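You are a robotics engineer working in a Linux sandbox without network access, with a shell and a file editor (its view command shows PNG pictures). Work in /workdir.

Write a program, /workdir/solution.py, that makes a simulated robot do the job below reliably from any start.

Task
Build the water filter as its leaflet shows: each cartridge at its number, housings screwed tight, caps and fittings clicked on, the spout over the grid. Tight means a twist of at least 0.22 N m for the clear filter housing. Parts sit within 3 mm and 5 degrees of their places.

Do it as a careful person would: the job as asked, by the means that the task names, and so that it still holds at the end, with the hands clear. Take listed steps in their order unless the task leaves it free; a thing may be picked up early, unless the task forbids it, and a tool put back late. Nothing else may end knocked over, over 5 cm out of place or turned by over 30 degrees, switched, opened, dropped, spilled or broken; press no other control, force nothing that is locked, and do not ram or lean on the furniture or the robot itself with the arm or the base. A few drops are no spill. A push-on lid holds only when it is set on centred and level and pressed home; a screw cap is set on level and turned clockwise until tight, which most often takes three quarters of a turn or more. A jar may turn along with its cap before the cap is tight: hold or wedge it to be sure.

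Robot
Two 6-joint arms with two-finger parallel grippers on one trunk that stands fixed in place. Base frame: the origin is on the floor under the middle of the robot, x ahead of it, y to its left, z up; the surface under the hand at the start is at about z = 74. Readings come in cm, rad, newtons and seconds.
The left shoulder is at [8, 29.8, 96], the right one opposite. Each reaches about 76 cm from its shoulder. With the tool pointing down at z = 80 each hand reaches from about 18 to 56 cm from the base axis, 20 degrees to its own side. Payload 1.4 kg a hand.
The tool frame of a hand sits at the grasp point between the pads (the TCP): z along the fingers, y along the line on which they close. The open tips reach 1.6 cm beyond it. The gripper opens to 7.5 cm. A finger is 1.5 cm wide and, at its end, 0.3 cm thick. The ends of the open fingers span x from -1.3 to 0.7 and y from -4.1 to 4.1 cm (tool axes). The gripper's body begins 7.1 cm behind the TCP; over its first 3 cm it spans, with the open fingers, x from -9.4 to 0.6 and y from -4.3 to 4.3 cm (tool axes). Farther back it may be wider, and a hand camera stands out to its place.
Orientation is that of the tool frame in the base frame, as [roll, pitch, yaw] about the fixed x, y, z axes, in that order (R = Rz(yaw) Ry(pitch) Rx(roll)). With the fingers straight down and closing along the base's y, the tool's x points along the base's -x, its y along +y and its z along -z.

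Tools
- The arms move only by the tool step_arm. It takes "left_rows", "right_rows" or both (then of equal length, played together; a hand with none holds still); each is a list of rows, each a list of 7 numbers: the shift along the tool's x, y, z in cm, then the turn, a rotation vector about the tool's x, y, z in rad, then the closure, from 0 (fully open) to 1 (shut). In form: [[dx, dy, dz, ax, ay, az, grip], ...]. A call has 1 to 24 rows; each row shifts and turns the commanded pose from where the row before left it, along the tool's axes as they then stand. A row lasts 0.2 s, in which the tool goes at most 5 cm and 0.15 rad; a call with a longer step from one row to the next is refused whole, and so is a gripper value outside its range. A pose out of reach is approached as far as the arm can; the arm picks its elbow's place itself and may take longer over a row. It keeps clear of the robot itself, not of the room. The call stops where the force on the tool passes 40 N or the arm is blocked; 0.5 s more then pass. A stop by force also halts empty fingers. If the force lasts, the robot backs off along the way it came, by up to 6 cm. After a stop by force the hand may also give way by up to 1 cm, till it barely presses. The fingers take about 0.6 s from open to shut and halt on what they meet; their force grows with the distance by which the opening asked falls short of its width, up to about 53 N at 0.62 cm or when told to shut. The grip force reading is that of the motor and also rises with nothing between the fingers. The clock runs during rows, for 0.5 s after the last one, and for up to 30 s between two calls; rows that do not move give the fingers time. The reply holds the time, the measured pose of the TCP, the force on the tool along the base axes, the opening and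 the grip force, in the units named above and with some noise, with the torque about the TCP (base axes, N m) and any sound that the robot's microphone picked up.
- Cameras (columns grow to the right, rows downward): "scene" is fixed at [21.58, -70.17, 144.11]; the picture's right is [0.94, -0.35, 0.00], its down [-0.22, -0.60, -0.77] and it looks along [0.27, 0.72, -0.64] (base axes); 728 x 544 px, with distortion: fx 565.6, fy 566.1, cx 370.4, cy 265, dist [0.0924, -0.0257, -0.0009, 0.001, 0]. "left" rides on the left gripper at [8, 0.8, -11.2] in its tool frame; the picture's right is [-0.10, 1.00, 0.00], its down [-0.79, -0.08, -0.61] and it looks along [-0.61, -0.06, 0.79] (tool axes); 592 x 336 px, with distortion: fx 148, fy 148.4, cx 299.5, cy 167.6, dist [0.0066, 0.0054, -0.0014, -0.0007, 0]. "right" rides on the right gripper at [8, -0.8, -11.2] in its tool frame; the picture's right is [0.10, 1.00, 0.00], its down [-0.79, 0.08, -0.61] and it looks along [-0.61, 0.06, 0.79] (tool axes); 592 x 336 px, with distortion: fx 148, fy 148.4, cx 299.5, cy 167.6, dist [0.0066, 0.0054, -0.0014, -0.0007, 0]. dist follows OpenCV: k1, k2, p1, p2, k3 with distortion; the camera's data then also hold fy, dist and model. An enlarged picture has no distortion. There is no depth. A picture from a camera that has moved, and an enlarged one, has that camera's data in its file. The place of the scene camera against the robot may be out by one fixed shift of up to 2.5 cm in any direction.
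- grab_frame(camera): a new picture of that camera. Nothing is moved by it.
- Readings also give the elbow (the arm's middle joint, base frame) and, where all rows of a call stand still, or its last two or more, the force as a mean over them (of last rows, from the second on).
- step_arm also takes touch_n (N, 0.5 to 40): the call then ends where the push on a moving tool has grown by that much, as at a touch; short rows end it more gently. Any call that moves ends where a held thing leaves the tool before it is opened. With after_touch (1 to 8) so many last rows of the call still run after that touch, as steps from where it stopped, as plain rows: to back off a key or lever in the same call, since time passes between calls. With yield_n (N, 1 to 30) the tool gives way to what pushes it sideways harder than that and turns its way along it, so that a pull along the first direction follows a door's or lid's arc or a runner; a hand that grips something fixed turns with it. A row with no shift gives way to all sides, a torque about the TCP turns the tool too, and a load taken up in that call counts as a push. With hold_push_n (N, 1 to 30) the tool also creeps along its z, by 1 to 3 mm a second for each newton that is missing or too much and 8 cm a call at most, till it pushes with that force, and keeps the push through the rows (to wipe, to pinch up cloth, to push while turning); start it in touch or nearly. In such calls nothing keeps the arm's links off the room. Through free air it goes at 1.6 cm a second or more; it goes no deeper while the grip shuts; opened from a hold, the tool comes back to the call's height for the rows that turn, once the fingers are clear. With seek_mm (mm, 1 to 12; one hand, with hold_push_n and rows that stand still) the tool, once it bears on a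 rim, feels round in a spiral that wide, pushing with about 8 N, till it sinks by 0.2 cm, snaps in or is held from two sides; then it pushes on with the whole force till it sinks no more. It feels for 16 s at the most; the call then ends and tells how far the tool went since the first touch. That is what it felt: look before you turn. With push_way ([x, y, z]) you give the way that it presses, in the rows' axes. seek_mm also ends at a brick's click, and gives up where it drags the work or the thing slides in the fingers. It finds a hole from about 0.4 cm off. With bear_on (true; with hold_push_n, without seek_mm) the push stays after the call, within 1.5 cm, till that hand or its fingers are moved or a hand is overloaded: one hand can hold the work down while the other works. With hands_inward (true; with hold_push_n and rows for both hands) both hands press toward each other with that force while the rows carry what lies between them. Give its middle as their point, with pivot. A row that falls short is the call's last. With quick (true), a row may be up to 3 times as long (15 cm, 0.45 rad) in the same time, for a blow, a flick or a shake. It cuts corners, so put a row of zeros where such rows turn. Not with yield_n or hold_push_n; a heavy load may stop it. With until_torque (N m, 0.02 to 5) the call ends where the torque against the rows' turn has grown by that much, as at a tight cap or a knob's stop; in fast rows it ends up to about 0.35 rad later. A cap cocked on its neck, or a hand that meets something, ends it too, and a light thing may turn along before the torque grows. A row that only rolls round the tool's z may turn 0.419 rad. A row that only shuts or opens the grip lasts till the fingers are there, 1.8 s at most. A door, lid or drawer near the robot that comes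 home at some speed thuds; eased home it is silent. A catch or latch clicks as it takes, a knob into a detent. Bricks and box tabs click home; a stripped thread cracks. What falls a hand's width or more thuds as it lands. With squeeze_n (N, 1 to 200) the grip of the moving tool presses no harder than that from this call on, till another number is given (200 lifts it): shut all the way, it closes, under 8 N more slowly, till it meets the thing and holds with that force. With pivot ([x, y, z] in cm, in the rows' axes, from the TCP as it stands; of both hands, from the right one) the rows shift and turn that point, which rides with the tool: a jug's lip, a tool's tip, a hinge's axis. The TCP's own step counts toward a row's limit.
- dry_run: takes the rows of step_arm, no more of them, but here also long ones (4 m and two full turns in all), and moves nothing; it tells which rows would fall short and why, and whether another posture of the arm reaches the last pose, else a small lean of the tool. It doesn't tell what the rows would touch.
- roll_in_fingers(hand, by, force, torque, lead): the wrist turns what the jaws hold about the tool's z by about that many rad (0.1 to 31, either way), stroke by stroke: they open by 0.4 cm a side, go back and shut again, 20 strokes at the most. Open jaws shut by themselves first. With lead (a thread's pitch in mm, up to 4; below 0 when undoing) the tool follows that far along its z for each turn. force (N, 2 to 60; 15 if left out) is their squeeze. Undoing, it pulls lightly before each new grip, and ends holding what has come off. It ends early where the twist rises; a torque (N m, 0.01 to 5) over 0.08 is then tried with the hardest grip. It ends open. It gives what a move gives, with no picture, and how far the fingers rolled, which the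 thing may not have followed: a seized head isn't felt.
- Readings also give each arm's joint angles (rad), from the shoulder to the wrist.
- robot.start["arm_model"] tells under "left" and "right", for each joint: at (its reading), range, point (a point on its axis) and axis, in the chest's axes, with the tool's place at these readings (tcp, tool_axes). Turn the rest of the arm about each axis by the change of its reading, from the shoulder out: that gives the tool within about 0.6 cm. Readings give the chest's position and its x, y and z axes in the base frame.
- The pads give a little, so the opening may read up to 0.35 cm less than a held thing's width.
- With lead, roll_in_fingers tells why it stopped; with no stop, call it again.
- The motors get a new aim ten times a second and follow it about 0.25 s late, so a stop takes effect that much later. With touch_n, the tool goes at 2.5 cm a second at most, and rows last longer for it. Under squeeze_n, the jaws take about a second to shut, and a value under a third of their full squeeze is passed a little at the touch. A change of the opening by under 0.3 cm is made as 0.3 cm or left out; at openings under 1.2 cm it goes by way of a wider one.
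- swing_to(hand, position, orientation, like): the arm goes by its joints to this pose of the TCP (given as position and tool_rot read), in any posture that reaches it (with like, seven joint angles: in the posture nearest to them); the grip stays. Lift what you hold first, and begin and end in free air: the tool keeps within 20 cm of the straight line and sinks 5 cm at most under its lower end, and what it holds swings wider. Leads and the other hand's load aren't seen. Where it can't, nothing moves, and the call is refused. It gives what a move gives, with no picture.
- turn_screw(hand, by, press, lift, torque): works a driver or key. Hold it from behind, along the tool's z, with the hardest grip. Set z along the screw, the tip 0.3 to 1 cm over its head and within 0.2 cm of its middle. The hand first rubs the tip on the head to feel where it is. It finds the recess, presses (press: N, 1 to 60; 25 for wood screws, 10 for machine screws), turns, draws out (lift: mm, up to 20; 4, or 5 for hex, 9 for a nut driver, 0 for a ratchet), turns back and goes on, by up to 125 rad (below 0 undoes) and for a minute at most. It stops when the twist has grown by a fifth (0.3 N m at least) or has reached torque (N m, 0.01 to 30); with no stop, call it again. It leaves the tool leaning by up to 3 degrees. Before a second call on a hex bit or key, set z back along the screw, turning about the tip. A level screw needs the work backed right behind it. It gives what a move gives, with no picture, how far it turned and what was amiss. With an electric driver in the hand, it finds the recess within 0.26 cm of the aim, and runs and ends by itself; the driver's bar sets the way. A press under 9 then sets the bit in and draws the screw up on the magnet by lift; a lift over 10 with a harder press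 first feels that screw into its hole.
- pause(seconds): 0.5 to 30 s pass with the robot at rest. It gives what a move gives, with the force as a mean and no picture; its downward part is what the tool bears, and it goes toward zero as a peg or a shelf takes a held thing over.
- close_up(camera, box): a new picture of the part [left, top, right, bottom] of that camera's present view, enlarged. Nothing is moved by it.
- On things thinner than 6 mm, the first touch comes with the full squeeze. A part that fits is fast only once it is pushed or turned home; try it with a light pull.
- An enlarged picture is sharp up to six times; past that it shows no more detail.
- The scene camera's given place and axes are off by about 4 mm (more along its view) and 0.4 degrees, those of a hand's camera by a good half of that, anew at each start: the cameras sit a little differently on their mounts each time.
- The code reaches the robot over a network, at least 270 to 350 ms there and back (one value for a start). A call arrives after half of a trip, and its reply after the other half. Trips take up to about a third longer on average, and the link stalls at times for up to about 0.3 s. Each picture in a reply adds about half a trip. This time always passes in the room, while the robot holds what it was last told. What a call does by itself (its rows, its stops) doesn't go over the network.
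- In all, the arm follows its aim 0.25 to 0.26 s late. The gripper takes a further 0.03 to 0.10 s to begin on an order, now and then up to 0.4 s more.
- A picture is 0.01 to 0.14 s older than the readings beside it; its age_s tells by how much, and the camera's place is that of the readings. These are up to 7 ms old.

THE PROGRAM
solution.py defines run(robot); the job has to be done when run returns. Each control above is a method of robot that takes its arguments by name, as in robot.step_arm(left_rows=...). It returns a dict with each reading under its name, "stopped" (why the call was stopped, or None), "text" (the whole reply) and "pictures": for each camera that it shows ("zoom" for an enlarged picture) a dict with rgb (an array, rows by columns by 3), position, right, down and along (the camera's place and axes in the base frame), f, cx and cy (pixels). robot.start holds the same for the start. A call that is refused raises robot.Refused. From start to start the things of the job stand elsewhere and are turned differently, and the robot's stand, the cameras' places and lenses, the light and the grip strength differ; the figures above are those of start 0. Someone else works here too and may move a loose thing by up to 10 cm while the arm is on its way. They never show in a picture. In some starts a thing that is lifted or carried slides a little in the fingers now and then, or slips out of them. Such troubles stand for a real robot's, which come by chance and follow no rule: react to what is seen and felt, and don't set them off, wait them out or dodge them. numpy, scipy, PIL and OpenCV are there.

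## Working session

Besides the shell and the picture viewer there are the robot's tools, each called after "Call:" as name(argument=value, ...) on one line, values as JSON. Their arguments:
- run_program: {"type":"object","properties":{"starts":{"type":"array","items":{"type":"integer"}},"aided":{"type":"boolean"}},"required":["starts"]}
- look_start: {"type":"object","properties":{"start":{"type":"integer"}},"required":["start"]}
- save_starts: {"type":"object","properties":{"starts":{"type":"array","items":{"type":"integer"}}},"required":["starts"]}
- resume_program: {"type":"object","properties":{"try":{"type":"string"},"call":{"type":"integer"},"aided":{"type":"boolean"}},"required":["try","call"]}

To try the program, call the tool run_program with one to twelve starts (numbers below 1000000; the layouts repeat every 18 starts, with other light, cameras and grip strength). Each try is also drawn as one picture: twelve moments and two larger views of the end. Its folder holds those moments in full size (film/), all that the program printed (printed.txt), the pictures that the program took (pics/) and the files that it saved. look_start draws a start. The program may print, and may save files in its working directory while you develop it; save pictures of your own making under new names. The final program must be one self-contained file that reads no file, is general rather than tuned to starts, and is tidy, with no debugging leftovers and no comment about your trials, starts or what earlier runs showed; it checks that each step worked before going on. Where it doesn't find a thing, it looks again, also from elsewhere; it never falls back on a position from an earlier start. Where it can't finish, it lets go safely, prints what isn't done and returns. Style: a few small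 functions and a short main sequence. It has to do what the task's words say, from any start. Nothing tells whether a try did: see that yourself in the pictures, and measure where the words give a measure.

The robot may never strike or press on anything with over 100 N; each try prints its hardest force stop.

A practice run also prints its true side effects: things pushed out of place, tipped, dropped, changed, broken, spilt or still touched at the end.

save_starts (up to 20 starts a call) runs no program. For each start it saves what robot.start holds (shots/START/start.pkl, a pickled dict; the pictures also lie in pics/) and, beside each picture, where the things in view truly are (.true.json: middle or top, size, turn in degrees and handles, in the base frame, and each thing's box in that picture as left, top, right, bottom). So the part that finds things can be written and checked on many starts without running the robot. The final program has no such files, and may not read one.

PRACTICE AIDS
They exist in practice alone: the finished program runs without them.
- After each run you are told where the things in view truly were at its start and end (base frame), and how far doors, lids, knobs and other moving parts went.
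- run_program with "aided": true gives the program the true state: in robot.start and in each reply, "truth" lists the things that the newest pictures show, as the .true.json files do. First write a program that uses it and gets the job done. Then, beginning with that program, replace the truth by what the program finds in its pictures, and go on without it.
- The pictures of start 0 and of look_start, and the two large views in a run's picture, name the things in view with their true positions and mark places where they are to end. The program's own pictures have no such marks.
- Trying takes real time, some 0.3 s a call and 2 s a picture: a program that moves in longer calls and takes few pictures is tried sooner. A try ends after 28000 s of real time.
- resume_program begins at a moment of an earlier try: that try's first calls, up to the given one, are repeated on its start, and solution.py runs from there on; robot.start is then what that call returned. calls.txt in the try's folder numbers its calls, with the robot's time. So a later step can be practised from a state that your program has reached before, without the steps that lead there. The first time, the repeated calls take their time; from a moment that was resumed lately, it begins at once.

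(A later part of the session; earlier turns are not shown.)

```bash
cd /workdir; cat src/e_arm.py src/j_bench.py
```

```text
# ---------------------------------------------------------------- an arm and its camera

FULL_OPENING = 7.5
FRICTION = np.array([.001, .003, .003, .009, .009, .009])  # how far each joint trails its command
STIFFNESS = np.array([300, 450, 290, 25, 13, 9])  # N m per rad
SCENE_VIEW = [0, 0, 728, 544]
TABLE_VIEW = [152, 0, 448, 168]  # the part of a hand's picture that the gripper leaves free


def camera_pose(picture):
    axes = Rotation.from_matrix(np.array([picture[key] for key in ('right', 'down', 'along')]).T)
    return pose(picture['position'], axes.as_rotvec())


class Camera:
    """lens holds the data of the camera's whole picture, and camera its pose."""

    def __init__(self, robot, name):
        self.robot, self.name, self.lens = robot, name, robot.start['pictures'][name]
        self.table = table_tint(raw_tints(self.lens['rgb']))

    def hand(self):
        return []

    def view(self, picture, blockers):
        return View(picture, self.camera, [*self.hand(), *blockers], self.table)

    def close_up(self, box):
        return self.robot.close_up(camera=self.name, box=[int(edge) for edge in box])['pictures']['zoom']

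    def picture(self, box, blockers=()):
        return self.view(self.close_up(box), blockers)

    def zoom(self, points, margin, blockers=()):
        """A picture enlarged on these points."""
        wide = View(self.lens, self.camera)
        seen = apply(inv(self.camera), points)
        at = wide.pixels(np.eye(4), points)[seen[:, 2] > 3]
        if not ((at > 0) & (at < wide.size)).all(1).any():
            raise Setback('out of sight')
        pad = margin * wide.focal / max(np.median(seen[:, 2]), 5)
        low, high = np.maximum(at.min(0) - pad, 0), np.minimum(at.max(0) + pad, wide.size)
        half = wide.size * np.clip(((high - low) / wide.size).max(), 1 / 6, 1) / 2
        middle = np.clip((low + high) / 2, half, wide.size - half)
        return self.picture([*(middle - half), *(middle + half)], blockers)


class SceneCamera(Camera):
    """The fixed camera."""

    def __init__(self, robot):
        super().__init__(robot, 'scene')
        self.camera = camera_pose(self.lens)


class Arm(Camera):
    """An arm, commanded in true poses: its readings are corrected by what the calibration finds."""

    def __init__(self, robot, name):
        super().__init__(robot, name)
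        self.side, self.offsets, self.shift = 1 if name == 'left' else -1, np.zeros(6), np.zeros(3)
        self.read(robot.start)
        self.aim, self.trail, self.closure = self.angles, np.zeros(6), 0.
        self.mount = self.stated_mount = inv(forward(self.side, self.angles)) @ camera_pose(self.lens)
        self.parked = self.aside(.9)
        self.goal, self.mishaps = self.tool, []  # the last pose asked for, and those at which something went wrong
        self.snapped = False  # whether a snap has been heard in this step
        self.part = self.load = self.width = self.origin = None  # what it holds, how, and where it took it

    def read(self, reply):
        self.reply = reply
        turn = Rotation.from_euler('xyz', reply[f'{self.name}_tool_rot']).as_rotvec()
        self.note(pose(reply[f'{self.name}_position'], turn))
        self.opening = reply[f'{self.name}_gripper_width']

    def note(self, tool):
        self.angles = inverse(self.side, tool)
        self.bent = self.angles + sag(self.side, self.angles)

    @property
    def joints(self):
        return self.bent + self.offsets

    @property
    def tool(self):
        return self.place(self.joints)

    def place(self, joints):
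        return pose(self.shift) @ forward(self.side, joints)

    def solve(self, tools):
        return inverse(self.side, pose(-self.shift) @ tools)

    def room(self, joints):
        """How far the joints are from the ends of their ranges."""
        return np.minimum(joints - self.offsets - LOW, HIGH - joints + self.offsets).min(-1)

    def over(self, azimuth, radius, height, lean=0., roll=0.):
        """A tool pose given from the shoulder; azimuth and roll count outward, the fingers lean away."""
        swung = pose((6, 30 * self.side, height)) @ spin('z', azimuth * self.side) @ pose((radius, 0, 0))
        return swung @ spin('y', PI - lean) @ spin('z', roll * self.side)

    def overlook(self, x, y):
        """A tool pose high above all things, in which the camera has this point of the table in its free view."""
        ahead, outward = x - 6, y * self.side - 30
        far = np.hypot(ahead, outward)
        lean = np.clip((far - 25) / 90, .05, .5)
        radius = np.clip(far + 8.6 + 11 * lean - 37 * np.tan(lean + .27), 20, 52)
        return self.over(np.arctan2(outward, ahead), radius, 102, lean)

    def aside(self, azimuth):
        """A tool pose out of the other arm's way, in sight of the base."""
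        return self.over(azimuth, 22, 102, .15, azimuth + .4)

    def step(self, rows, **options):
        """Plays the rows; gives why they were stopped, or None."""
        rows = [[*map(float, row), self.closure] for row in rows]
        self.read(self.robot.step_arm(**{f'{self.name}_rows': rows}, **options))
        self.snapped |= 'snap' in self.reply['text']
        return self.reply['stopped']

    def play(self, aims, **options):
        """Commands these joint angles one after another, from the first, which is the present command."""
        tools = forward(self.side, aims)
        stopped = self.step(log(inv(tools[:-1]) @ tools[1:]), **options)
        self.aim, self.trail = (self.angles, np.zeros(6)) if stopped else (aims[-1], self.trail)
        return stopped

    def follow(self, path, speed=1., **options):
        """Moves through these joint angles, easing in and out and making up for the joints' friction."""
        path, self.goal = np.vstack([self.joints, path]), self.place(path[-1])
        fine = np.vstack([path[:1]] + [np.linspace(a, b, 9)[1:] for a, b in zip(path, path[1:])])
        tools = forward(self.side, fine)
        steps = log(inv(tools[:-1]) @ tools[1:])
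        way = np.r_[0, np.maximum(norm(steps[:, :3], axis=1) / 4.2, norm(steps[:, 3:], axis=1) / .115).cumsum()]
        count = int(1.45 * way[-1] / speed) + 2
        if count > 24:
            half = np.searchsorted(way, way[-1] / 2).clip(1, len(way) - 2)
            return self.follow(fine[1:half + 1], speed, **options) or self.follow(fine[half + 1:], speed, **options)
        times = np.linspace(0, 1, count + 1)
        eased = way[-1] * (times / 4 + 3 / 8 * (1 - np.cos(PI * times)))
        goals = np.array([np.interp(eased, way, joint) for joint in fine.T]).T
        goals -= np.outer(times, sag(self.side, fine[-1]) - sag(self.side, fine[0]))
        aims, trail = [np.clip(self.aim, self.angles - FRICTION - .01, self.angles + FRICTION + .01)], self.trail
        for change in np.diff(goals, axis=0):
            before, trail = trail, np.clip(trail + 5 * change, -FRICTION, FRICTION)
            aims.append(aims[-1] + change + trail - before)
        self.trail = trail
        before = self.joints; stopped = self.play(aims, **options); note_move(self, before, fine[-1], trail, count, options, stopped); return stopped  # dev
        return self.play(aims, **options)

    def line(self, tool, speed=.5, **options):
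        """Moves the tool straight to a pose."""
        motion = log(inv(self.tool) @ tool)
        path = self.solve(self.tool @ exp(np.outer(np.linspace(0, 1, 6)[1:], motion)))
        if self.room(path).min() < -.06:
            raise Setback('out of reach')
        return self.follow(path, speed, **options)

    def reach(self, tool, **options):
        """Moves the tool straight to a pose, and again while the soft joints leave it short."""
        for _ in range(3):
            stopped = self.line(tool, **options)
            if self.miss(tool) < .22:
                break
        return stopped

    def miss(self, tool):
        """How far the tool is from a pose, in cm, counting a turn as the way that it makes at 8 cm."""
        motion = log(inv(self.tool) @ tool)
        return max(norm(motion[:3]), 8 * norm(motion[3:]))

    def update_part(self):
        """Moves the held part's pose along with the tool."""
        if self.part:
            self.part.frame = self.tool @ self.load

    def update_load(self):
        """Takes from the held part's pose how it sits in the fingers."""
        if self.part:
            self.load = inv(self.tool) @ self.part.frame

    def centre(self, goal):
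        """Brings the load's foot over a point, by the two joints with the least friction."""
        joints = np.eye(6)[[0, 2]]
        for attempt in range(8):
            here = (self.tool @ self.load)[:3, 3]
            if norm((goal - here)[:2]) < .05 + attempt / 100:
                break
            slopes = ((self.place(self.joints + 1e-3 * joints) @ self.load)[:, :3, 3] - here).T / 1e-3
            aims = self.aim, self.aim + np.linalg.solve(slopes[:2], (goal - here)[:2]) * (.9, .6) @ joints
            self.play(aims)

    def bearing(self, force):
        """The options that keep the tool pressed down with this force."""
        return dict(hold_push_n=force, push_way=(-forward(self.side, self.angles)[2, :3]).tolist())

    def push(self, force):
        """Pushes the load straight down into its seat until it snaps, and eases off; gives the force that was felt.

        Each joint is commanded beyond its angle by what its share of the force takes, so that no force goes sideways.
        """
        heights = (self.place(self.joints + 1e-3 * np.eye(7, 6, -1)) @ self.load)[:, 2, 3]
        per_newton = 10 * (heights[0] - heights[1:]) / STIFFNESS
        start = self.aim
        aim, felt = start + self.solve(raised(self.tool, -.2)) - self.joints, 0
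        for _ in range(4):
            aim = aim + .7 * (force + 1 - felt) * per_newton
            stopped = self.play(np.linspace(self.aim, aim, 6))
            felt = self.reply[f'{self.name}_ft_force'][2]
            say('   push', self.reply[f'{self.name}_ft_force'], (self.tool @ self.load)[:3, 3], stopped)  # dev
            if stopped or felt > force - 2 or 'snap' in self.reply['text']:
                break
        if not stopped:
            self.play(np.linspace(self.aim, start, 6))
        return felt

    def twist(self, frame, angle):
        """Strains clockwise about the upright axis of a frame and eases off; gives the torque that was felt."""
        start = self.aim
        turned = self.solve(frame @ spin('z', -angle) @ inv(frame) @ self.tool)
        self.play(np.linspace(start, start + turned - self.joints, 4))
        self.step(np.zeros((2, 6)))
        force, torque = (self.reply[f'{self.name}_ft_{what}'] for what in ('force', 'torque'))
        felt = torque[2] + np.cross((self.tool - frame)[:3, 3] / 100, force)[2]
        self.play(np.linspace(self.aim, start, 3))
        return felt

    def grip(self, opening, squeeze=200):
        self.closure = float(np.clip(1 - opening / FULL_OPENING, 0, 1))
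        self.step(np.zeros((1, 6)), squeeze_n=squeeze)

    @property
    def camera(self):
        return self.tool @ self.mount

    def hand(self):
        """The bodies of the gripper as its camera sees them."""
        fingers = [Body(FINGERS[side], self.tool @ pose((0, side * self.opening / 2, 0))) for side in (-1, 1)]
        return fingers + [Body(PALM, self.tool)]

    def limbs(self, joints):
        frames = pose(self.shift) @ np.array(links(self.side, joints))
        return [Body(shape, frames[link]) for link, shape in LIMBS.items()] + [Body(PALM, frames[-1])]

    def close_up(self, box):
        picture = super().close_up(box)
        self.note(camera_pose(picture) @ inv(self.stated_mount))
        return picture

    def find_fingers(self):
        """Corrects the camera's place on the gripper by where it sees the open fingers."""
        view = self.picture([180, 110, 420, 246])
        view.blockers = self.hand()[2:]
        fit = locate([view], OPEN_JAWS, self.tool, doubt(self.mount, .25, .005))
        return inv(fit.frame) @ self.camera if fit.support > .4 else None
# ---------------------------------------------------------------- knowing where things are

class Part(Body):
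    """A loose thing; sure tells whether it has been seen from close by where it is now."""
    sure = False


class Bench:
    """The arms and cameras, the base with all that is built onto it, and the loose things."""

    def __init__(self, robot):
        self.arms, self.scene = [Arm(robot, 'left'), Arm(robot, 'right')], SceneCamera(robot)
        self.arm, self.base, self.table, self.loose, self.stock = self.arms[0], None, None, [], list(STOCK)

    def set_up(self):
        """Calibrates the arms and the scene camera on the base, and finds all loose things."""
        self.table = calibrate(self.arms)
        self.base = Body(BASE, self.table)
        for arm in self.arms:
            arm.parked = min(map(arm.aside, (.6, .9, 1.2, 1.5)), key=lambda tool: self.shade(arm, tool))
            arm.follow([arm.solve(arm.parked)])
        seen = find_base(self.scene, SCENE_VIEW, self.base, 2, self.limbs())
        if seen is not None:
            self.scene.camera = self.base.frame @ inv(seen) @ self.scene.camera
        self.take_stock()

    def shade(self, arm, tool):
        """The share of the base that an arm at this pose hides from the scene camera."""
        points, eye = apply(self.base.frame, BASE.skin), self.scene.camera[:3, 3]
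        return np.any([body.hides(points, eye, 1.5) for body in arm.limbs(arm.solve(tool))], 0).mean()

    def limbs(self, without=None):
        return [body for arm in self.arms if arm is not without for body in (*arm.hand()[:2], *arm.limbs(arm.joints))]

    def bodies(self, without=None):
        return [self.base, *(part for part in self.loose if part is not without)]

    def obstacles(self, without=None):
        return [*self.bodies(without), Body(SURROUNDINGS, self.table)]

    def use(self, arm):
        """Makes this the working arm; the other one gets out of its way."""
        if arm is not self.arm:
            self.move(self.arm.parked)
        self.arm = arm

    def move(self, tool, speed=1.):
        travel(self.arm, tool, self.obstacles(self.arm.part), speed)

    def take_stock(self, ghosts=()):
        """Finds all loose things in pictures of the whole table; ghosts are things that were not really there."""
        views = []
        for arm in sorted(self.arms, key=lambda arm: arm is not self.arm):
            self.use(arm)
            for x, y in ((6, -6), (-14, -6), (-14, 12), (8, 14), (10, 30), (-2, 40), (-16, 32)):
                self.move(arm.overlook(*self.table[:2, 3] + (x, y * arm.side) + RANDOM.uniform(-2, 2, 2)))
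                views.append(arm.picture(TABLE_VIEW))
        self.loose = list(map(Part, self.stock, find_all(self.stock, views, self.base, ghosts)))

    def track_base(self):
        """Notices when the base has been moved."""
        seen = find_base(self.scene, SCENE_VIEW, self.base, 10, self.limbs() + self.loose)
        if seen is not None and abs(seen[2, 3] - self.base.frame[2, 3]) < 2:
            self.move_base(level(seen, TABLE + BASE_HEIGHT))

    def move_base(self, seen, point=(0, 0, 0)):
        """Gives the base a new pose, levelled about a point; the loose parts that stand on it go along."""
        frame = level(seen, 0)
        frame = pose(point - apply(frame @ inv(seen), [point])[0]) @ frame
        for part in self.loose:
            if part is not self.arm.part and over_base(self.base.frame, [part.frame[:3, 3]]):
                part.frame = frame @ inv(self.base.frame) @ part.frame
        self.base.frame = frame

    def attach(self, part, seat):
        """Makes a finished part a piece of the base's shape."""
        local = seat if len(part.shape.twins) > 2 else level(inv(self.base.frame) @ part.frame, seat[2, 3])
        solids = [Solid('steel', GRID.points)] if part.shape is GRID else part.shape.solids
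        self.base.shape = Shape(*self.base.shape.solids, *(solid.moved(local) for solid in solids))
        self.loose.remove(part)
        self.stock.remove(part.shape)


def inspect(bench, part):
    """Finds a part near where it was last seen, from two close views; tells whether it is there."""
    bench.use(min(bench.arms, key=lambda arm: abs(part.middle[1] - 30 * arm.side) - 8 * (arm is bench.arm)))
    for _ in range(2):
        views, middle = [], part.middle
        for tool in viewpoints(bench.arm, middle, bench.obstacles(part), 2):
            bench.move(tool)
            views.append(bench.arm.zoom(apply(part.frame, part.shape.skin), 2.5))
        fit = find(part.shape, views, bench.bodies(part), middle[:2], part.shape.radius + 2.5)
        trace('inspect', fit, views, part.shape, part.frame)  # dev
        part.sure = fit.support > .3 and fit.overlap > .25
        part.frame = fit.frame if part.sure else part.frame
        if norm(part.middle - middle) < 2:
            break
    return part.sure


def refine(arm, views, part, shift, *tighter):
    """Corrects the pose of a part that is in the arm's fingers, or else stands off its pose by about this shift.

    Tighter spreads are tried first; a wider one has to fit clearly better.
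    """
    wobble, fits = part.shape.wobble, []
    spread = (doubt(inv(part.frame) @ arm.tool, .15, .05) if arm.part else
              doubt(inv(part.frame) @ pose(part.middle), (shift, shift, shift + 3 * wobble), (wobble, wobble, .04)))
    for spread in (*tighter, spread, 3 * spread):
        fits.append(locate(views, part.shape, part.frame, spread))
        if fits[-1].support > .65:
            break
    fit = next(fit for fit in fits if fit.support * fit.found >= .8 * max(fit.support * fit.found for fit in fits))
    trace(f'part{fits.index(fit)}/{len(fits)}', fit, views, part.shape, part.frame)  # dev
    part.sure = fit.support > .35
    if not part.sure:
        raise Setback('it is not seen where it should be')
    part.frame = fit.frame
    arm.update_load()


def glance(bench, part):
    """Corrects the pose of a part that is in or near the hand, by that hand's camera."""
    arm = bench.arm
    arm.update_part()
    refine(arm, [arm.zoom(apply(part.frame, part.shape.skin), 1.5, bench.bodies(part))], part, .35)


def sight(bench, camera, part):
    """A view of a part near the base, and the pose in which that camera shows the base, or None."""
    base, foot = bench.base, part.frame[:3, 3]
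    blockers = bench.bodies(part)[1:] + bench.limbs(camera)
    around = block(9, 9, -np.clip(foot[2] - base.frame[2, 3], 0, 5), 0, foot)
    views = [camera.zoom(np.vstack([apply(part.frame, part.shape.skin), around]), 0, blockers)]
    if camera is bench.arm:
        with suppress(Setback):
            views.append(camera.zoom(apply(base.frame, base.shape.skin), 0, blockers))
    among = [view.among([part]) for view in views]
    for shift in (.35, 1.2):
        spread = doubt(inv(base.frame) @ pose(foot), shift, (.006, .006, shift / 20))
        fit = locate(among, base.shape, base.frame, spread)
        if fit.support < .7:
            fit = locate(among, base.shape, fit.frame, spread * .2 / shift)
        trace(f'base by {camera.name}', fit, among, base.shape, base.frame)  # dev
        if fit.support > .48 and fit.found > 100:
            return views[0].among([Body(base.shape, fit.frame)]), fit.frame
    return views[0].among([base]), None


def second_views(bench, part, base):
    """Views of a part by the scene camera and the idle hand's, each placed so that it shows the base at this pose."""
    for camera in (bench.scene, *(arm for arm in bench.arms if arm is not bench.arm)):
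        wide = camera.view(camera.lens, bench.bodies(part) + bench.limbs(camera))
        if len(wide.outline(part.shape, part.frame)[0]) >= 15:
            view, seen = sight(bench, camera, part)
            if seen is not None:
                view.camera, view.blockers[-1].frame = base @ inv(seen) @ view.camera, base
                yield view


def observe(bench, part, *tighter):
    """Corrects the poses of the base and of a part near it, as the working arm has to take them."""
    arm = bench.arm
    arm.update_part()
    view, seen = sight(bench, arm, part)
    if seen is not None:
        bench.move_base(seen, part.frame[:3, 3])
        others = second_views(bench, part, seen)
        return refine(arm, [view, *islice(others, 1 + (part.shape is SPOUT))], part, .15, *tighter)
    views = list(second_views(bench, part, bench.base.frame))
    if not (views and arm.part):
        raise Setback('the base is not seen where it should be')
    refine(arm, [view], part, .15)
    fit = locate(views, part.shape, part.frame, doubt(inv(part.frame) @ pose(part.middle), (.6, .6, .25), .005))
    trace('part by others', fit, views, part.shape, part.frame)  # dev
    if fit.support < .3:
        raise Setback('it is not seen over the base')
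    bench.move_base(pose((part.frame - fit.frame)[:3, 3]) @ bench.base.frame)


def misturn(bench, part, step):
    """The turn about the upright that would set a part its proper way."""
    turns = inv(level(part.frame, 0)) @ bench.base.frame @ step.kind.twins
    return min(log(turns)[:, 5], key=abs) * (len(turns) < 3)


def misfit(bench, part, step):
    """How far a part is from its seat: sideways, in the height of its foot, by its lean and by its turn."""
    local = inv(bench.base.frame @ step.seat) @ part.frame
    lean = np.arccos(min(local[2, 2], 1))
    return norm(local[:2, 3]), abs(local[2, 3]) + lean * step.kind.high[0], lean, abs(misturn(bench, part, step))


def is_seated(bench, part, step):
    """Whether a part is down on its seat, though maybe not yet fast."""
    return np.less(misfit(bench, part, step)[:3], (.35, step.proud + .05, .35)).all()


def check(bench, part, step):
    """Looks at a part that should be on its seat; tells whether it is."""
    seat, lean = bench.base.frame @ step.seat, .12 if step.kind is RING else .004
    part.frame = level(part.frame, 0)
    part.frame[:, 3] = seat[:, 3]
    observe(bench, part, doubt(np.eye(4), (.05, .05, .3), (lean, lean, .05)))
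    say('  misfit', np.array(misfit(bench, part, step)) * (10, 10, 57.3, 57.3))  # dev
    return np.less(misfit(bench, part, step), (.28, step.within, .075, .06)).all()
```

```bash
cd /workdir; cat src/h_planning.py src/c_parts.py
```

```text
# ---------------------------------------------------------------- keeping clear

def gripper_balls():
    """Balls that fill the gripper: centre, radius with a margin, and the side of the finger that each rides on."""
    balls = [(x, y, -8.6, 1.5, 0) for x in (-7.9, -5.6, -3.2, -.9) for y in (-3.1, -1, 1, 3.1)]
    balls += [(-4.4, 0, -12, 3.2, 0), (-4.4, 0, -15.5, 4, 0), (-4.4, 0, -19.5, 4.5, 0),
              (1.5, 0, -13, 1.4, 0), (5, 0, -13, 1.4, 0), (8.6, .5, -12, 2, 0), (8.6, -.5, -12, 2, 0)]
    for z in (1.4, .7, -.1, -1, -2, -3.1, -4.3, -5.6):
        back, thick = (np.interp(-z, -FINGER_SECTIONS[:, 0], FINGER_SECTIONS[:, i]) for i in (1, 2))
        balls += [(x, side * thick / 2, z, thick / 2, side) for side in (-1, 1)
                  for x in np.linspace(back + thick / 2, .63 - thick / 2, 3 if z > -.5 else 5)]
    balls = np.array(balls)
    return balls[:, :3], balls[:, 3] + .03 * norm(balls[:, :3] - (0, 0, 1.4), axis=1), balls[:, 4]


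BALLS, BALL_RADII, BALL_SIDES = gripper_balls()
SLACK = 1.3  # by how much the fingers open wider than the thing between them


def gaps(points, radii, bodies, floor=TABLE):
    """For each set of balls, its distance from the table and the bodies, up to 3 cm."""
    flat, radii = points.reshape(-1, 3), np.broadcast_to(radii, points.shape[:-1]).ravel()
    gap = np.minimum(flat[:, 2] - floor - radii, 3)
    for body in bodies:
        corners = apply(body.frame, body.shape.skin)
        near = np.flatnonzero(flat[:, 2] - radii < corners[:, 2].max() + 3.5)
        near = near[norm(flat[near] - body.middle, axis=1) - radii[near] < body.shape.radius + 3]
        gap[near] = np.minimum(gap[near], body.shape.distance(apply(inv(body.frame), flat[near])) - radii[near])
    return gap.reshape(points.shape[:-1]).min(-1)


def clearance(tools, openings, bodies, floor=TABLE):
    """The gripper's distance from the table and the bodies at these poses."""
    balls = BALLS + np.multiply.outer(np.multiply.outer(openings, BALL_SIDES / 2), (0, 1, 0))
    return gaps(apply(tools, balls), BALL_RADII, bodies, floor)


def freedom(arm, tools, openings, bodies):
    """The clearance, counting the trunk too, which the arm keeps off by its own readings."""
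    read = forward(arm.side, arm.solve(tools) - arm.offsets)
    return np.minimum(clearance(tools, openings, bodies), clearance(read, openings, [TRUNK], -np.inf))


def backed(tools, distance=4):
    """The poses from which the open fingers come to these: up and back."""
    return pose(distance * unit(UP - tools[..., :3, 2])) @ tools


def travel(arm, tool, bodies, speed=1.):
    """Moves to a pose, as high over the bodies as the hand and its load need."""
    ends, paths = np.array([arm.tool, tool]), []
    for height in ends[:, 2, 3].max() + np.array([0, 3, 6, 10, 14, 19, 25]):
        tops = raised(ends, height - ends[:, 2, 3])
        tops = np.clip(arm.solve(tops), LOW + arm.offsets + .04, HIGH + arm.offsets - .04)
        corners = [arm.joints, *tops, arm.solve(tool)]
        path = np.vstack([np.linspace(a, b, 13)[1:] for a, b in zip(corners, corners[1:])])
        tools = arm.place(path)
        gap = freedom(arm, tools, arm.opening, bodies)
        if arm.part:
            gap = np.minimum(gap, gaps(apply(tools @ arm.load, arm.part.shape.skin), .3, bodies))
        away = [norm(tools[:, :3, 3] - end[:3, 3], axis=1) for end in ends]
        needed = np.minimum(np.minimum(gap[0] + .15 * away[0], gap[-1] + .15 * away[1]) - .3, 2.5)
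        paths.append((min((gap - needed).min(), 0), -height, ndimage.uniform_filter1d(path, 3, 0, mode='nearest')))
        if paths[-1][0] == 0:
            break
    path = np.vstack([max(paths, key=lambda option: option[:2])[2][:-1], corners[-1]])
    if arm.follow(path, speed) or arm.miss(tool) > 3:
        raise Setback('the arm did not get there')


def viewpoints(arm, point, bodies, count):
    """Tool poses from which the camera has a free, close view of a point, from ways far apart."""
    ways = unit(RANDOM.normal(size=(3000, 3)) * (1, 1, .3) + 1.2 * UP)
    eyes = point + ways * RANDOM.uniform(21, 32, (len(ways), 1))
    turns = np.cross(UP, -ways)
    turns = unit(turns) * np.arccos(-ways[:, 2:])
    cameras = pose(eyes, turns) @ spin('z', RANDOM.uniform(-PI, PI, len(ways))) @ spin('x', -.45)
    tools = cameras @ inv(arm.mount)
    good = np.flatnonzero((arm.room(arm.solve(tools)) > .1) & (ways[:, 2] > .55))
    good = good[freedom(arm, tools[good], FULL_OPENING, bodies) > 2.5]
    hidden = np.any([body.hides(eyes[good], point + 1.5 * UP, .5) for body in bodies], 0)
    chosen, last = [], arm.joints
    while len(chosen) < count and len(good):
        apart = np.min([np.ones(len(good))] + [norm(ways[good] - ways[i], axis=1) for i in chosen], 0)
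        cost = .5 * norm(arm.solve(tools[good]) - last, axis=1) + 3 * hidden + norm(eyes[good] - point, axis=1) / 20
        chosen.append(good[(cost - 4 * np.minimum(apart, .7)).argmin()])
        last = arm.solve(tools[chosen[-1]])
    return tools[chosen]


# ---------------------------------------------------------------- choosing grasps

def tool_costs(arm, tools, widths, bodies, lift, among=True, leeway=0.):
    """How awkward these tool poses are for taking or leaving a thing; infinite where they can't be used.

    among: which of them to rate; leeway: how much of the margins round the gripper may be used up.
    """
    costs = np.full(tools.shape[:-2], np.inf)
    index = np.flatnonzero(np.broadcast_to(among, costs.shape))
    tools, widths = tools.reshape(-1, 4, 4)[index], np.broadcast_to(widths, costs.shape).flat[index]
    openings = np.minimum(widths + SLACK, FULL_OPENING)
    stops = tools, backed(tools), raised(tools, lift)
    room = np.min([arm.room(arm.solve(stop)) for stop in stops], 0)
    gap = np.where(room > .04 - leeway / 10, 3., -9.)
    gap[gap > 0] = clearance(tools[gap > 0], openings[gap > 0], [])
    for stop, opening in zip((*stops, tools), (openings, openings, openings, widths)):
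        open_yet = gap > -leeway
        if open_yet.any():
            gap[open_yet] = np.minimum(gap[open_yet], freedom(arm, stop[open_yet], opening[open_yet], bodies))
    awkward = (3 * np.maximum(1 - gap / .7, 0) ** 2 + 3 * np.maximum(1 - room / .35, 0) ** 2
               + (1 + tools[:, 2, 2]) + abs(tools[:, 2, 1]) + abs(arm.solve(tools)[:, 5]) / 5
               + norm(tools[:, :2, 3] - (6, 30 * arm.side), axis=1) / 30
               + sum(1.5 * (norm((tools - tool)[:, :3, :3], axis=(1, 2)) < .4) for tool in arm.mishaps))
    costs.flat[index] = np.where(gap > -leeway, awkward, np.inf)
    return costs


@cache
class Grasps:
    """The ways to hold a kind of thing: the tool's pose in its frame, the width held and a cost."""

    def __init__(self, kind):
        tilts = np.radians(np.arange(-133, 134, 7))
        rows = [(pinch @ spin('y', PI + tilt) @ pose(-depth * UP), width, cost + .3 * depth)
                for pinch, width, cost in PINCHES[kind] for tilt in tilts for depth in (1.1, .4)[:1 + (width > .6)]]
        frames, widths, costs = map(np.array, zip(*rows))
        self.kind, self.itself = kind, [Body(kind, pose())]
        fits = clearance(frames, widths + 1, self.itself, -np.inf) > .2
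        self.frames, self.widths, self.costs = frames[fits], widths[fits], costs[fits]

    def rate(self, arms, frames, bodies, lift, among=(True, True), leeway=0.):
        """The costs of the grasps on the thing at these poses, by arm, pose and grasp."""
        tools = frames[:, None] @ self.frames
        costs = np.array([tool_costs(arm, tools, self.widths, bodies, lift, only, leeway) for arm, only in zip(arms, among)])
        at, index = np.nonzero(np.isfinite(costs).any(0))
        for way in (2, 4):
            coming = inv(frames)[at] @ backed(tools[at, index], way)
            snags = clearance(coming, self.widths[index] + SLACK, self.itself, -np.inf) < .1
            costs[:, at[snags], index[snags]] = np.inf
        return costs


class Hold:
    """How a thing is to be held: by which arm, with the tool at which pose in its frame, and across what width."""

    def __init__(self, arm, grasps, turn, index):
        self.arm, self.grasp, self.width = arm, grasps.kind.twins[turn] @ grasps.frames[index], grasps.widths[index]


def cheapest(costs):
    if not np.isfinite(costs.min()):
        raise Setback('there is no way to hold it')
    return np.unravel_index(costs.argmin(), costs.shape)


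def plan_turn(arms, part, angle, bodies, leeway):
    """A hold from above on an upright part, and how much of a turn about its axis can be made in that hold."""
    grasps, costs = Grasps(part.shape), [np.zeros(2)]
    angles = np.linspace(0, angle, int(abs(angle) / .26) + 2)
    for frame in part.frame @ spin('z', angles):
        costs.append(grasps.rate(arms, frame @ part.shape.twins, bodies, 0, np.isfinite(costs[-1]), leeway))
    costs = np.maximum.accumulate(costs[1:])[1:] + grasps.costs + 4 * (1 + grasps.frames[:, 2, 2])
    length, arm, turn, index = cheapest((costs.T + 2 * len(costs) / np.arange(1, len(angles))).T)
    say('  turn', arms[arm].name, np.degrees(angles[length + 1]), 'of', np.degrees(angle), 'cost', costs[length, arm, turn, index], 'lean', np.degrees(np.arccos(-grasps.frames[index][2, 2])), grasps.frames[index][2, 3])  # dev
    return Hold(arms[arm], grasps, turn, index), angles[length + 1]


def taking_costs(arms, part, bodies, leeway=0.):
    """The costs of the grasps on a loose part, by arm, turn and grasp; one that seems sunk is set on the table."""
    grasps, sunk = Grasps(part.shape), TABLE - apply(part.frame, part.shape.points)[:, 2].min()
    frames = raised(part.frame, sunk * (sunk > -.6)) @ part.shape.twins
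    return grasps.rate(arms, frames, bodies, 3, leeway=leeway) + grasps.costs


def plan_carry(arms, part, goals, lift, bodies, later, table, leeway):
    """The first hold of the cheapest way to take a part to one of its goals, and the station to leave it at, if any.

    With bodies that come later, it has to wait at a station that is clear of those.
    """
    grasps, twins = Grasps(part.shape), part.shape.twins
    taking, bodies = taking_costs(arms, part, bodies, leeway), [*bodies, *later]
    first, last = taking.min(1), grasps.rate(arms, goals, bodies, lift, leeway=leeway).min(1)
    direct = last[None] + (np.inf if later else 0)
    ends, totals, rated = [None], first + direct, []
    for among, enough in ((np.isfinite(first) | np.isfinite(last), 9), ((True, True), 21)):
        if totals.min() < enough:
            break
        ends += stations(part.shape, table, bodies)
        rated += [grasps.rate(arms, frame @ twins, bodies, 3, among).min(1) for frame in ends[len(totals):]]
        costs, onward = np.array(rated), np.full(len(rated), np.inf)
        for _ in range(3):
            holding = np.minimum(last, (costs + onward[:, None, None]).min(0)) + grasps.costs
            onward = 2 + (costs + holding).min((1, 2))
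        totals = first + np.vstack([direct, costs + onward[:, None, None]])
    end, arm, index = cheapest(totals)
    say('  plan', arms[arm].name, totals.min(), first[arm, index], 'station' if end else '', 'lean', *(np.degrees(np.arccos(np.clip(-(f @ grasps.frames[index])[2, 2], -1, 1))).round() for f in (part.frame, ends[end] if end else goals[0])), 'w', grasps.widths[index])  # dev
    return Hold(arms[arm], grasps, taking[arm, :, index].argmin(), index), ends[end]
# ---------------------------------------------------------------- the things of the job

COLOURS = {  # tints and how much they vary
    'red': [(1.05, -.08, -.5), (.25, .13, .5)], 'orange': [(.7, -.38, -.3), (.15, .12, .4)],
    'blue': [(-.33, .53, -.35), (.2, .16, .5)], 'wood': [(.43, -.19, -.28), (.09, .07, .3)],
    'white': [(.155, .045, .25), (.06, .055, .33)], 'steel': [(.145, .08, .15), (.07, .06, .6)],
    'grey': [(.12, .115, -.35), (.06, .055, .3)], 'black': [(.13, .09, -1.1), (.1, .08, .45)]}
BASE_HEIGHT = 3.3
NECKS = [(4.2, 8.8, 0), (4.2, 0, 0), (4.2, -8.8, 0)]
SPOUT_STUB, KNOB_STUB, ELBOW_STUB = (-4.4, 10.2, 0), (-4.4, -5.2, 0), (-4.4, -10.4, 0)
NECK_HEIGHT = 1.52
DISH_FRAME = (-4.4, 3, 0)
FINGER_SECTIONS = np.array([(1.45, -.52, .25), (.25, -1.35, .49), (-1.35, -2.87, .83), (-3.15, -4.94, 1.56),
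                            (-5.2, -8.97, 2.42), (-6.6, -9.1, 2.3)])  # height, back edge and thickness
FINGERTIP = [(-.52, 0, 1.5), (.63, 0, 1.5)]


def base_shape():
    corner = lathe((.5, -2.8), (.6, -2.7), (.6, -.45), (.54, -.23), (.38, -.06), (.15, 0), sides=12)
    solids = [Solid('white', np.vstack([corner + (.2 + x, y, 0) for x in (-7.9, 7.9) for y in (-12.4, 12.4)])),
              Solid('white', block(6.24, 9.24, 0, .4, DISH_FRAME), block(5.74, 8.74, 0, .4, DISH_FRAME))]
    for at in NECKS:
        solids += [Solid('grey', *(lathe((radius, 0), (radius, NECK_HEIGHT), at=at) for radius in (2.38, 2.03))),
                   Solid('grey', lathe((.59, 0), (.59, 2.76), (.4, 3), at=at, sides=24))]
    for at in (SPOUT_STUB, KNOB_STUB, ELBOW_STUB):
        solids.append(Solid('grey', lathe((.58, 0), (.58, 1.16), (.44, 1.41), at=at, sides=24)))
    return Shape(*solids)


def over_base(base, points):
    return (abs(apply(inv(base), points)[..., :2]) < (8.6, 13)).all(-1)


def finger_solids(side, opening=0.):
    cuts = [[(x, side * (opening / 2 + y), z) for x in (back, .63) for y in (0, thick)]
            for z, back, thick in FINGER_SECTIONS]
    return [Solid('black', np.vstack(pair), along=UP) for pair in zip(cuts, cuts[1:])]


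BASE = base_shape()
FINGERS = {side: Shape(*finger_solids(side)) for side in (-1, 1)}
OPEN_JAWS = Shape(*finger_solids(-1, 7.5)[:4], *finger_solids(1, 7.5)[:4])
PALM = Shape(Solid('black', block(9.6, 9.4, -9.4, -6.6, (-4.1, 0, 0))))
TRUNK = Body(Shape(Solid('black', block(20, 88, 70, 85.7, (6.5, 0, 0))),
                   *(Solid('black', block(10, 11, 85, 103, (3.8, y, 0))) for y in (-30, 30))), pose())
LIMBS = {1: Shape(Solid('white', block(9, 9, -5, 31))), 2: Shape(Solid('white', block(34, 9, -4, 10, (12, 0, 0)))),
         3: Shape(Solid('black', block(14, 8, -4, 8, (4, 0, 0)))),
         6: Shape(Solid('black', block(7, 7, -17, -9, (-4.4, 0, 0))), Solid('black', block(12, 4, -14.5, -10.5, (5, 0, 0))))}


class Kind(Shape):
    """A kind of loose thing; its frame is at the middle of its foot, with z up as it is built in.

    rests: how it may lie on the table; wobble: how far it may lean from that; fold: the turns about z that leave it
    the same; under: the colours of what lies on it.
    """
    see_through = 'clear'

    def __init__(self, name, solids, rests=(pose(),), wobble=.01, fold=24, under=()):
        super().__init__(*solids)
        self.name, self.colours, self.rests, self.wobble = name, [solids[0].colour, *under], np.array(rests), wobble
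        self.twins = spin('z', circle(fold))

    @cached_property
    def probes(self):
        """Points in the solids of the thing's own colour, and points a little outside its shape."""
        points = RANDOM.uniform(self.low - 1.3, self.high + 1.3, (9000, 3))
        inside = np.any([solid.holds(points, .02) for solid in self.solids if solid.colour in self.colours], 0)
        return scatter(points[inside], 60, 0), scatter(points[abs(self.distance(points) - 1) < .3], 60, 0)

    def likeness(self, tints):
        return np.max([np.exp(-(((tints - middle) / spread) ** 2).sum(-1) / 2)
                       for middle, spread in np.float32([COLOURS[colour] for colour in self.colours])], 0)

    def resembles(self, colour):
        return colour in COLOURS and self.likeness(COLOURS[colour][0]) > .1

    def apart(self, one, others):
        """How far poses of the thing are from one pose."""
        marks = [(0, 0, 0), (0, 0, self.high[2] + self.high[0]), (0, self.low[1] * (len(self.twins) < 3), 0)]
        return norm(apply(one @ self.twins[:2], marks) - apply(others, marks)[..., None, :, :], axis=-1).max(-1).min(-1)


def lying(height, middle, roll=0., slope=0.):
    """The pose of a thing on its side, with this point of its axis at this height."""
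    return pose((0, 0, height)) @ spin('y', PI / 2 + slope) @ pose((0, 0, -middle), (0, 0, roll))


def cartridge(colour):
    return Kind(f'{colour} cartridge', [Solid(colour, lathe((1.9, 0), (1.9, 9.38), (1.7, 9.6))),
                                        Solid('grey', lathe((.67, 9.6), (.67, 10.08), (.55, 10.3), sides=24))],
                [pose(), lying(1.9, 4.7)])


RING = Kind('ring', [Solid('red', lathe((2.95, .1), (2.95, .39)), lathe((2.44, .1), (2.44, .39))),
                     Solid('red', lathe((2.95, .39), (2.85, .5)), lathe((2.44, .39), (2.54, .5)))],
            [pose((0, 0, z)) for z in (0, 1.8)], .12)
CARTRIDGES = [cartridge(colour) for colour in ('white', 'black', 'orange')]
CAP = Kind('cap', [Solid('blue', lathe((1.5, 0), (1.5, 1.17), (1.3, 1.38)))], [pose(), lying(1.5, .69)])
KNOB = Kind('knob', [Solid('black', lathe((1.5, 0), (1.5, 2.05), (1.2, 2.4)))], [pose(), lying(1.5, 1.2)])
HOUSING = Kind('housing', [Solid('blue', lathe((2.88, 0), (2.88, 1.73)), lathe((2.47, 0), (2.47, 1.73))),
                           Solid('blue', lathe((2.88, 9.05), (2.88, 10.6)), lathe((2.6, 9.05), (2.6, 10.6))),
                           Solid('clear', lathe((2.8, .1), (2.8, 11), (2.04, 11.6)))], [pose(), lying(2.88, 5.8)])
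DISH = Kind('dish', [Solid('grey', block(5.55, 8.5, 0, 1.58), block(5.11, 8.06, .24, 1.58))], fold=2)
GRID = Kind('grid', [*[Solid('steel', block(.26, 7.7, 0, 2.3, (x, 0, 0))) for x in (-2.22, 2.22)],
                     *[Solid('steel', block(4.7, .7, 2.15, 2.3, (0, 1.167 * y, 0))) for y in range(-3, 4)]], fold=2)
ELBOW = Kind('elbow', [Solid('grey', lathe((1.1, 0), (1.1, 2.66), (.79, 3.05)), lathe((.62, 0), (.62, 1.4))),
                       Solid('grey', apply(pose((0, 0, 2.12), (PI / 2, 0, 0)),
                                           lathe((.67, .8), (.67, 2.04), (.57, 2.34), sides=24)))],
             [pose(), lying(1.1, 1.5, .23), lying(1.1, 1.5, PI - .23)], .04, 1)
SPOUT = Kind('spout', [Solid('steel', lathe((1.69, 0), (1.69, 2.77), (.8, 3.55), sides=48), lathe((.6, 0), (.6, 1.4))),
                       Solid('steel', lathe((.48, 3.55), (.48, 9), sides=24), along=UP),
                       *bent_tube('steel', pose((0, -3.53, 9), (0, PI / 2, 0)), 3.53, .48,
                                  np.linspace(PI / 2, 3 * PI / 2, 9))],
             [*[lying(z, 2.77, roll, slope) for z, slope in ((1.68, .13), (2.2, 0)) for roll in (0, PI)], pose(1.2 * UP)],
             .12, 1)
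RING_RACK = Kind('ring rack', [Solid('wood', block(7.7, 23.8, 0, 1)), Solid('wood', block(2, 23.8, 1, 1.77))],
                 fold=2, under=['red'])
SPOUT_RACK = Kind('spout rack', [Solid('wood', block(6, 11.6, 0, 1.2)),
                                 Solid('wood', lathe((.55, 1.2), (.55, 2.6), at=(0, 2.1, 0), sides=12))], fold=1)
LEAFLET = Kind('leaflet', [Solid('white', apply(spin('y', .41), block(.3, 43, 0, 30)))], fold=1)
LEAFLET.probes = [apply(spin('y', .41), points) for points in (
    [(0, y, z) for y in np.linspace(-21, 21, 15) for z in (.5, 3, 6, 10)],
    [(0, y, z) for y in (-23, 23) for z in range(1, 11)] + [(-1.5, y, -.6) for y in range(-20, 21, 2)])]
```

```bash
cd /workdir; cat src/a_geometry.py src/b_shapes.py
```

```text
"""Builds the water filter of the leaflet with two arms. Lengths are in cm, poses are 4 x 4 matrices."""
from contextlib import suppress
from copy import copy
from functools import cache, cached_property
from itertools import islice

import cv2
import numpy as np
from numpy.linalg import inv, norm
from scipy import ndimage
from scipy.optimize import least_squares
from scipy.spatial import ConvexHull
from scipy.spatial.transform import Rotation

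cv2.setNumThreads(1)
RANDOM = np.random.default_rng(0)
PI = np.pi
UP = np.array([0., 0., 1.])
TABLE = 74.0


class Setback(Exception):
    """A step did not work; it may be tried again."""


# ---------------------------------------------------------------- poses

def pose(shift=(0, 0, 0), turn=(0, 0, 0)):
    """The pose, or array of poses, with this shift and rotation vector."""
    shift, turn = np.broadcast_arrays(np.asarray(shift, float), np.asarray(turn, float))
    out = np.zeros(shift.shape[:-1] + (4, 4))
    out[..., :3, :3] = Rotation.from_rotvec(turn.reshape(-1, 3).copy()).as_matrix().reshape(shift.shape + (3,))
    out[..., :3, 3] = shift
    out[..., 3, 3] = 1
    return out


def spin(axis, angle):
    return pose(turn=np.multiply.outer(angle, np.eye(3)['xyz'.index(axis)]))


def exp(twist):
    return pose(twist[..., :3], twist[..., 3:])


def log(frame):
    turn = Rotation.from_matrix(frame[..., :3, :3].reshape(-1, 3, 3)).as_rotvec()
    return np.concatenate([frame[..., :3, 3], turn.reshape(frame.shape[:-2] + (3,))], -1)


def apply(frame, points):
    return np.asarray(points, float) @ np.swapaxes(frame[..., :3, :3], -1, -2) + frame[..., None, :3, 3]


def unit(vectors):
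    return vectors / (norm(vectors, axis=-1, keepdims=True) + 1e-12)


def circle(count):
    return np.arange(count) * 2 * PI / count


def raised(frames, height):
    return pose(np.multiply.outer(height, UP)) @ frames


def level(frame, height):
    """The frame set upright at this height."""
    return pose((*frame[:2, 3], height), (0, 0, np.arctan2(frame[1, 0], frame[0, 0])))


def doubt(frame, shift, turn):
    """Columns: the small motions of these sizes along and about the axes of frame, as twists."""
    axes, origin = frame[:3, :3], frame[:3, 3]
    twists = np.block([[axes, np.cross(origin, axes.T).T], [np.zeros((3, 3)), axes]])
    return twists * np.r_[np.broadcast_to(shift, 3), np.broadcast_to(turn, 3)]


def climb(score, frames, spread, rounds=6, brood=60):
    """Improves each frame by ever smaller random motions; gives frames and scores, best first."""
    for level in range(rounds):
        twists = RANDOM.normal(size=(len(frames), brood, spread.shape[-1])) @ np.swapaxes(spread, -1, -2)
        twists[:, 0] = 0
        trials = frames[:, None] @ exp(twists * .7 ** level)
        scores = score(trials.reshape(-1, 4, 4)).reshape(len(frames), brood)
        frames = trials[np.arange(len(frames)), scores.argmax(1)]
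    order = np.argsort(-scores.max(1))
    return frames[order], scores.max(1)[order]


# ---------------------------------------------------------------- kinematics

LOW = np.array([-2.58, -1.536, .30, -1.536, -1.536, -2.059])
HIGH = np.array([2.58, 2.059, 3.054, 1.536, 1.536, 2.059])


def links(side, joints):
    """Frames of the six links and of the tool; side is 1 for the left arm, -1 for the right."""
    q = np.moveaxis(np.asarray(joints, float), -1, 0)
    chain = [((6, 30 * side, 96), 'z', q[0]), ((2, 0, 0), 'y', q[1]), ((0, 0, 26.4), 'y', q[2] - PI / 2),
             ((24.5, 0, 6), 'y', q[3]), ((7.4, 0, 0), 'z', -q[4]), ((0, 0, 0), 'x', q[5]),
             ((16.63, 0, -4.4), 'y', PI / 2)]
    frames = [np.eye(4)]
    for shift, axis, angle in chain:
        frames.append(frames[-1] @ pose(shift, np.multiply.outer(angle, np.eye(3)['xyz'.index(axis)])))
    return frames[1:]


def forward(side, joints):
    return links(side, joints)[-1]


def inverse(side, tool):
    """The joint angles for these tool poses; out of reach they lie beyond the joints' ranges."""
    x, y, z, place = (tool[..., :3, i] for i in range(4))
    wrist = place - 16.63 * z - 4.4 * x - (6, 30 * side, 96)
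    yaw = np.arctan2(wrist[..., 1], wrist[..., 0])
    cos, sin = np.cos(yaw), np.sin(yaw)
    across = [v[..., 1] * cos - v[..., 0] * sin for v in (x, y, z)]
    pitch = np.arctan2(-z[..., 2], z[..., 0] * cos + z[..., 1] * sin)
    out = np.hypot(wrist[..., 0], wrist[..., 1]) - 2 - 7.4 * np.cos(pitch)
    up = wrist[..., 2] + 7.4 * np.sin(pitch)
    upper, fore = 26.4, np.hypot(24.5, 6)
    bend = np.arccos(np.clip((out ** 2 + up ** 2 - upper ** 2 - fore ** 2) / (2 * upper * fore), -1, 1))
    shoulder = np.arctan2(out, up) - np.arctan2(fore * np.sin(bend), upper + fore * np.cos(bend))
    elbow = bend + np.arctan2(6, 24.5)
    return np.stack([yaw, shoulder, elbow, pitch - shoulder - elbow + PI / 2,
                     -np.arcsin(np.clip(across[2], -1, 1)), np.arctan2(across[0], across[1])], -1)


def sag(side, joints):
    """How far the joints give under the arm's weight."""
    frames = links(side, joints)
    masses = [(1, (0, 0, 13), 1.2), (2, (12, 0, 4), .9), (3, (4, 0, 0), .4), (5, (6, 0, 0), 1.)]
    give = np.zeros(6)
    for joint, axis, softness in ((1, (0, 1, 0), .0007), (2, (0, 1, 0), .0031), (3, (0, 1, 0), .0052),
                                  (4, (0, 0, -1), .017)):
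        moment = sum(mass * (apply(frames[link], [at])[0] - frames[joint][:3, 3])
                     for link, at, mass in masses if link >= joint)
        give[joint] = softness * np.cross(moment, -.098 * UP) @ frames[joint][:3, :3] @ axis
    return give
# ---------------------------------------------------------------- shapes

def hull(points):
    """The face planes of a convex hull, and samples of its edges: point, direction and both normals."""
    body = ConvexHull(points)
    planes, samples = body.equations, []
    for face, neighbours in enumerate(body.neighbors):
        for corner, other in enumerate(neighbours):
            if face < other and planes[face, :3] @ planes[other, :3] < 1 - 1e-6:
                a, b = points[np.delete(body.simplices[face], corner)]
                count = max(1, round(norm(b - a) / .25))
                samples += [(a + (b - a) * t, unit(b - a), planes[face, :3], planes[other, :3])
                            for t in (np.arange(count) + .5) / count]
    return np.unique(planes.round(5), axis=0), np.array(samples)


def scatter(points, count, gap):
    """Up to count of the points, evenly spread and at least gap apart."""
    chosen, far = [0], norm(points - points[0], axis=1)
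    while len(chosen) < count and far.max() > gap:
        chosen.append(far.argmax())
        far = np.minimum(far, norm(points - points[chosen[-1]], axis=1))
    return points[chosen]


class Solid:
    """A convex piece of a shape, maybe with a convex hollow. With along, only edges that run that way show."""

    def __init__(self, colour, points, hollow=None, along=None):
        self.colour, self.points = colour, points
        self.planes, self.edges = hull(points)
        self.hollow = np.array([[0, 0, 1, 1e3]])
        if hollow is not None:
            walls, rims = hull(hollow)
            self.hollow = walls[norm(walls[:, None] - self.planes, axis=2).min(1) > 1e-3]
            rims = rims[(rims[:, 2] * rims[:, 3]).sum(1) < .85]
            rims[:, 3] = -rims[:, 2]
            self.edges = np.vstack([self.edges, rims])
        if along is not None:
            self.edges = self.edges[abs(self.edges[:, 1] @ unit(np.asarray(along))) > .3]

    def moved(self, frame):
        solid = copy(self)
        solid.points, solid.edges = apply(frame, self.points), self.edges @ frame[:3, :3].T
        solid.edges[:, 0] += frame[:3, 3]
        solid.planes, solid.hollow = self.planes @ inv(frame), self.hollow @ inv(frame)
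        return solid

    def holds(self, points, margin):
        depth = [(points @ planes[:, :3].T + planes[:, 3]).max(-1) for planes in (self.planes, self.hollow)]
        return (depth[0] < margin) & (depth[1] > -margin)


def lathe(*profile, at=(0, 0, 0), sides=36):
    """Points of the body of revolution with this profile of (radius, height)."""
    return np.array([(r * np.cos(a), r * np.sin(a), z) for r, z in profile for a in circle(sides)]) + at


def block(length, width, bottom, top, at=(0, 0, 0)):
    return np.array([(i * length / 2, j * width / 2, z) for i in (-1, 1) for j in (-1, 1) for z in (bottom, top)]) + at


def bent_tube(colour, centre, bend, radius, angles):
    """Solids of a tube that runs round the z axis of the frame centre."""
    section = apply(pose((bend, 0, 0), (PI / 2, 0, 0)), lathe((radius, 0), sides=24))
    cuts = apply(centre @ spin('z', angles), section)
    solids = [Solid(colour, np.vstack(pair)) for pair in zip(cuts, cuts[1:])]
    for solid, a, b in zip(solids, cuts, cuts[1:]):
        solid.edges = solid.edges[abs(solid.edges[:, 1] @ unit(b.mean(0) - a.mean(0))) > .9]
    return solids


class Shape:
    """A rigid body made of solids: what it hides, its outline from a viewpoint and how far points are from it."""
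    see_through = None

    def __init__(self, *solids):
        self.solids = solids
        self.edges = np.vstack([solid.edges for solid in solids])
        self.points = np.vstack([solid.points for solid in solids])
        self.low, self.high = self.points.min(0), self.points.max(0)
        self.middle = (self.low + self.high) / 2
        self.radius = norm(self.points - self.middle, axis=1).max()
        groups = [planes for s in solids if s.colour != self.see_through for planes in (s.planes, s.hollow)]
        self.planes = np.vstack(groups).astype(np.float32)
        self.firsts = np.cumsum([0] + [len(planes) for planes in groups[:-1]])

    def hides(self, points, eye, margin):
        rays = eye - points
        reach = np.clip(((self.middle - points) * rays).sum(1) / (rays ** 2).sum(1), 0, 1)
        hidden = norm(points + reach[:, None] * rays - self.middle, axis=1) < self.radius + max(margin, 0)
        if hidden.any():
            grown = np.repeat(np.resize([margin, -margin], len(self.firsts)), np.diff([*self.firsts, len(self.planes)]))
            slope = self.planes[:, :3] @ rays[hidden].T.astype(np.float32) + np.float32(1e-9)
            cross = ((grown - self.planes[:, 3])[:, None] - self.planes[:, :3] @ points[hidden].T).astype(np.float32)
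            cross /= np.where(slope == 0, 1, slope)
            enter = np.maximum(np.maximum.reduceat(np.where(slope < 0, cross, 0), self.firsts), 0)
            leave = np.minimum(np.minimum.reduceat(np.where(slope > 0, cross, 1), self.firsts), 1)
            through_hollow = (enter[1::2] <= enter[::2]) & (leave[1::2] >= leave[::2])
            hidden[hidden] = ((enter[::2] < leave[::2]) & ~through_hollow).any(0)
        return hidden

    def outline(self, eye, up):
        """Points and directions of the edges that show where nothing hides them; steel also mirrors the horizon."""
        points, ways, *normals = self.edges.transpose(1, 0, 2)
        rays = unit(eye - points)
        facing, creased = (rays * normals).sum(2), np.prod(normals, 0).sum(1) < .6
        skyward = 2 * facing * (normals @ up) - rays @ up + .03
        mirroring = (self.solids[0].colour == 'steel') & (skyward.prod(0) < 0)
        shows = (facing.prod(0) < 0) | ((creased | mirroring) & (facing[0] > 0))
        return points[shows], ways[shows]

    @cached_property
    def grid(self):
        """Cell size, and for each cell the number of its solid (0 for none) and the distance to the shape."""
        cell = max(.1, (self.high - self.low).prod() ** (1 / 3) / 90)
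        owner = np.zeros(np.rint((self.high - self.low) / cell).astype(int) + 1, np.uint8)
        for number, solid in enumerate(self.solids, 1):
            first, last = (np.rint((f(solid.points, 0) - self.low) / cell).astype(int) for f in (np.min, np.max))
            for layer in range(first[2], last[2] + 1):
                index = np.mgrid[first[0]:last[0] + 1, first[1]:last[1] + 1, layer:layer + 1].reshape(3, -1).T
                owner[tuple(index[solid.holds(self.low + index * cell, cell / 2)].T)] = number
        return cell, owner, (ndimage.distance_transform_edt(owner == 0) * cell).astype(np.float32)

    def distance(self, points):
        cell, _, distances = self.grid
        inside = np.clip(points, self.low, self.high)
        index = np.rint((inside - self.low) / cell).astype(int)
        return np.hypot(distances[index[..., 0], index[..., 1], index[..., 2]], norm(points - inside, axis=-1))

    @cached_property
    def skin(self):
        """Points spread evenly over the shape's edges."""
        return scatter(self.edges[:, 0], 90, .5)


class Body:
    """A shape at a pose."""

    def __init__(self, shape, frame):
        self.shape, self.frame = shape, frame

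    @property
    def middle(self):
        return apply(self.frame, [self.shape.middle])[0]

    def hides(self, points, eye, margin):
        local = apply(inv(self.frame), np.vstack([eye, points]))
        return self.shape.hides(local[1:], local[0], margin)
```

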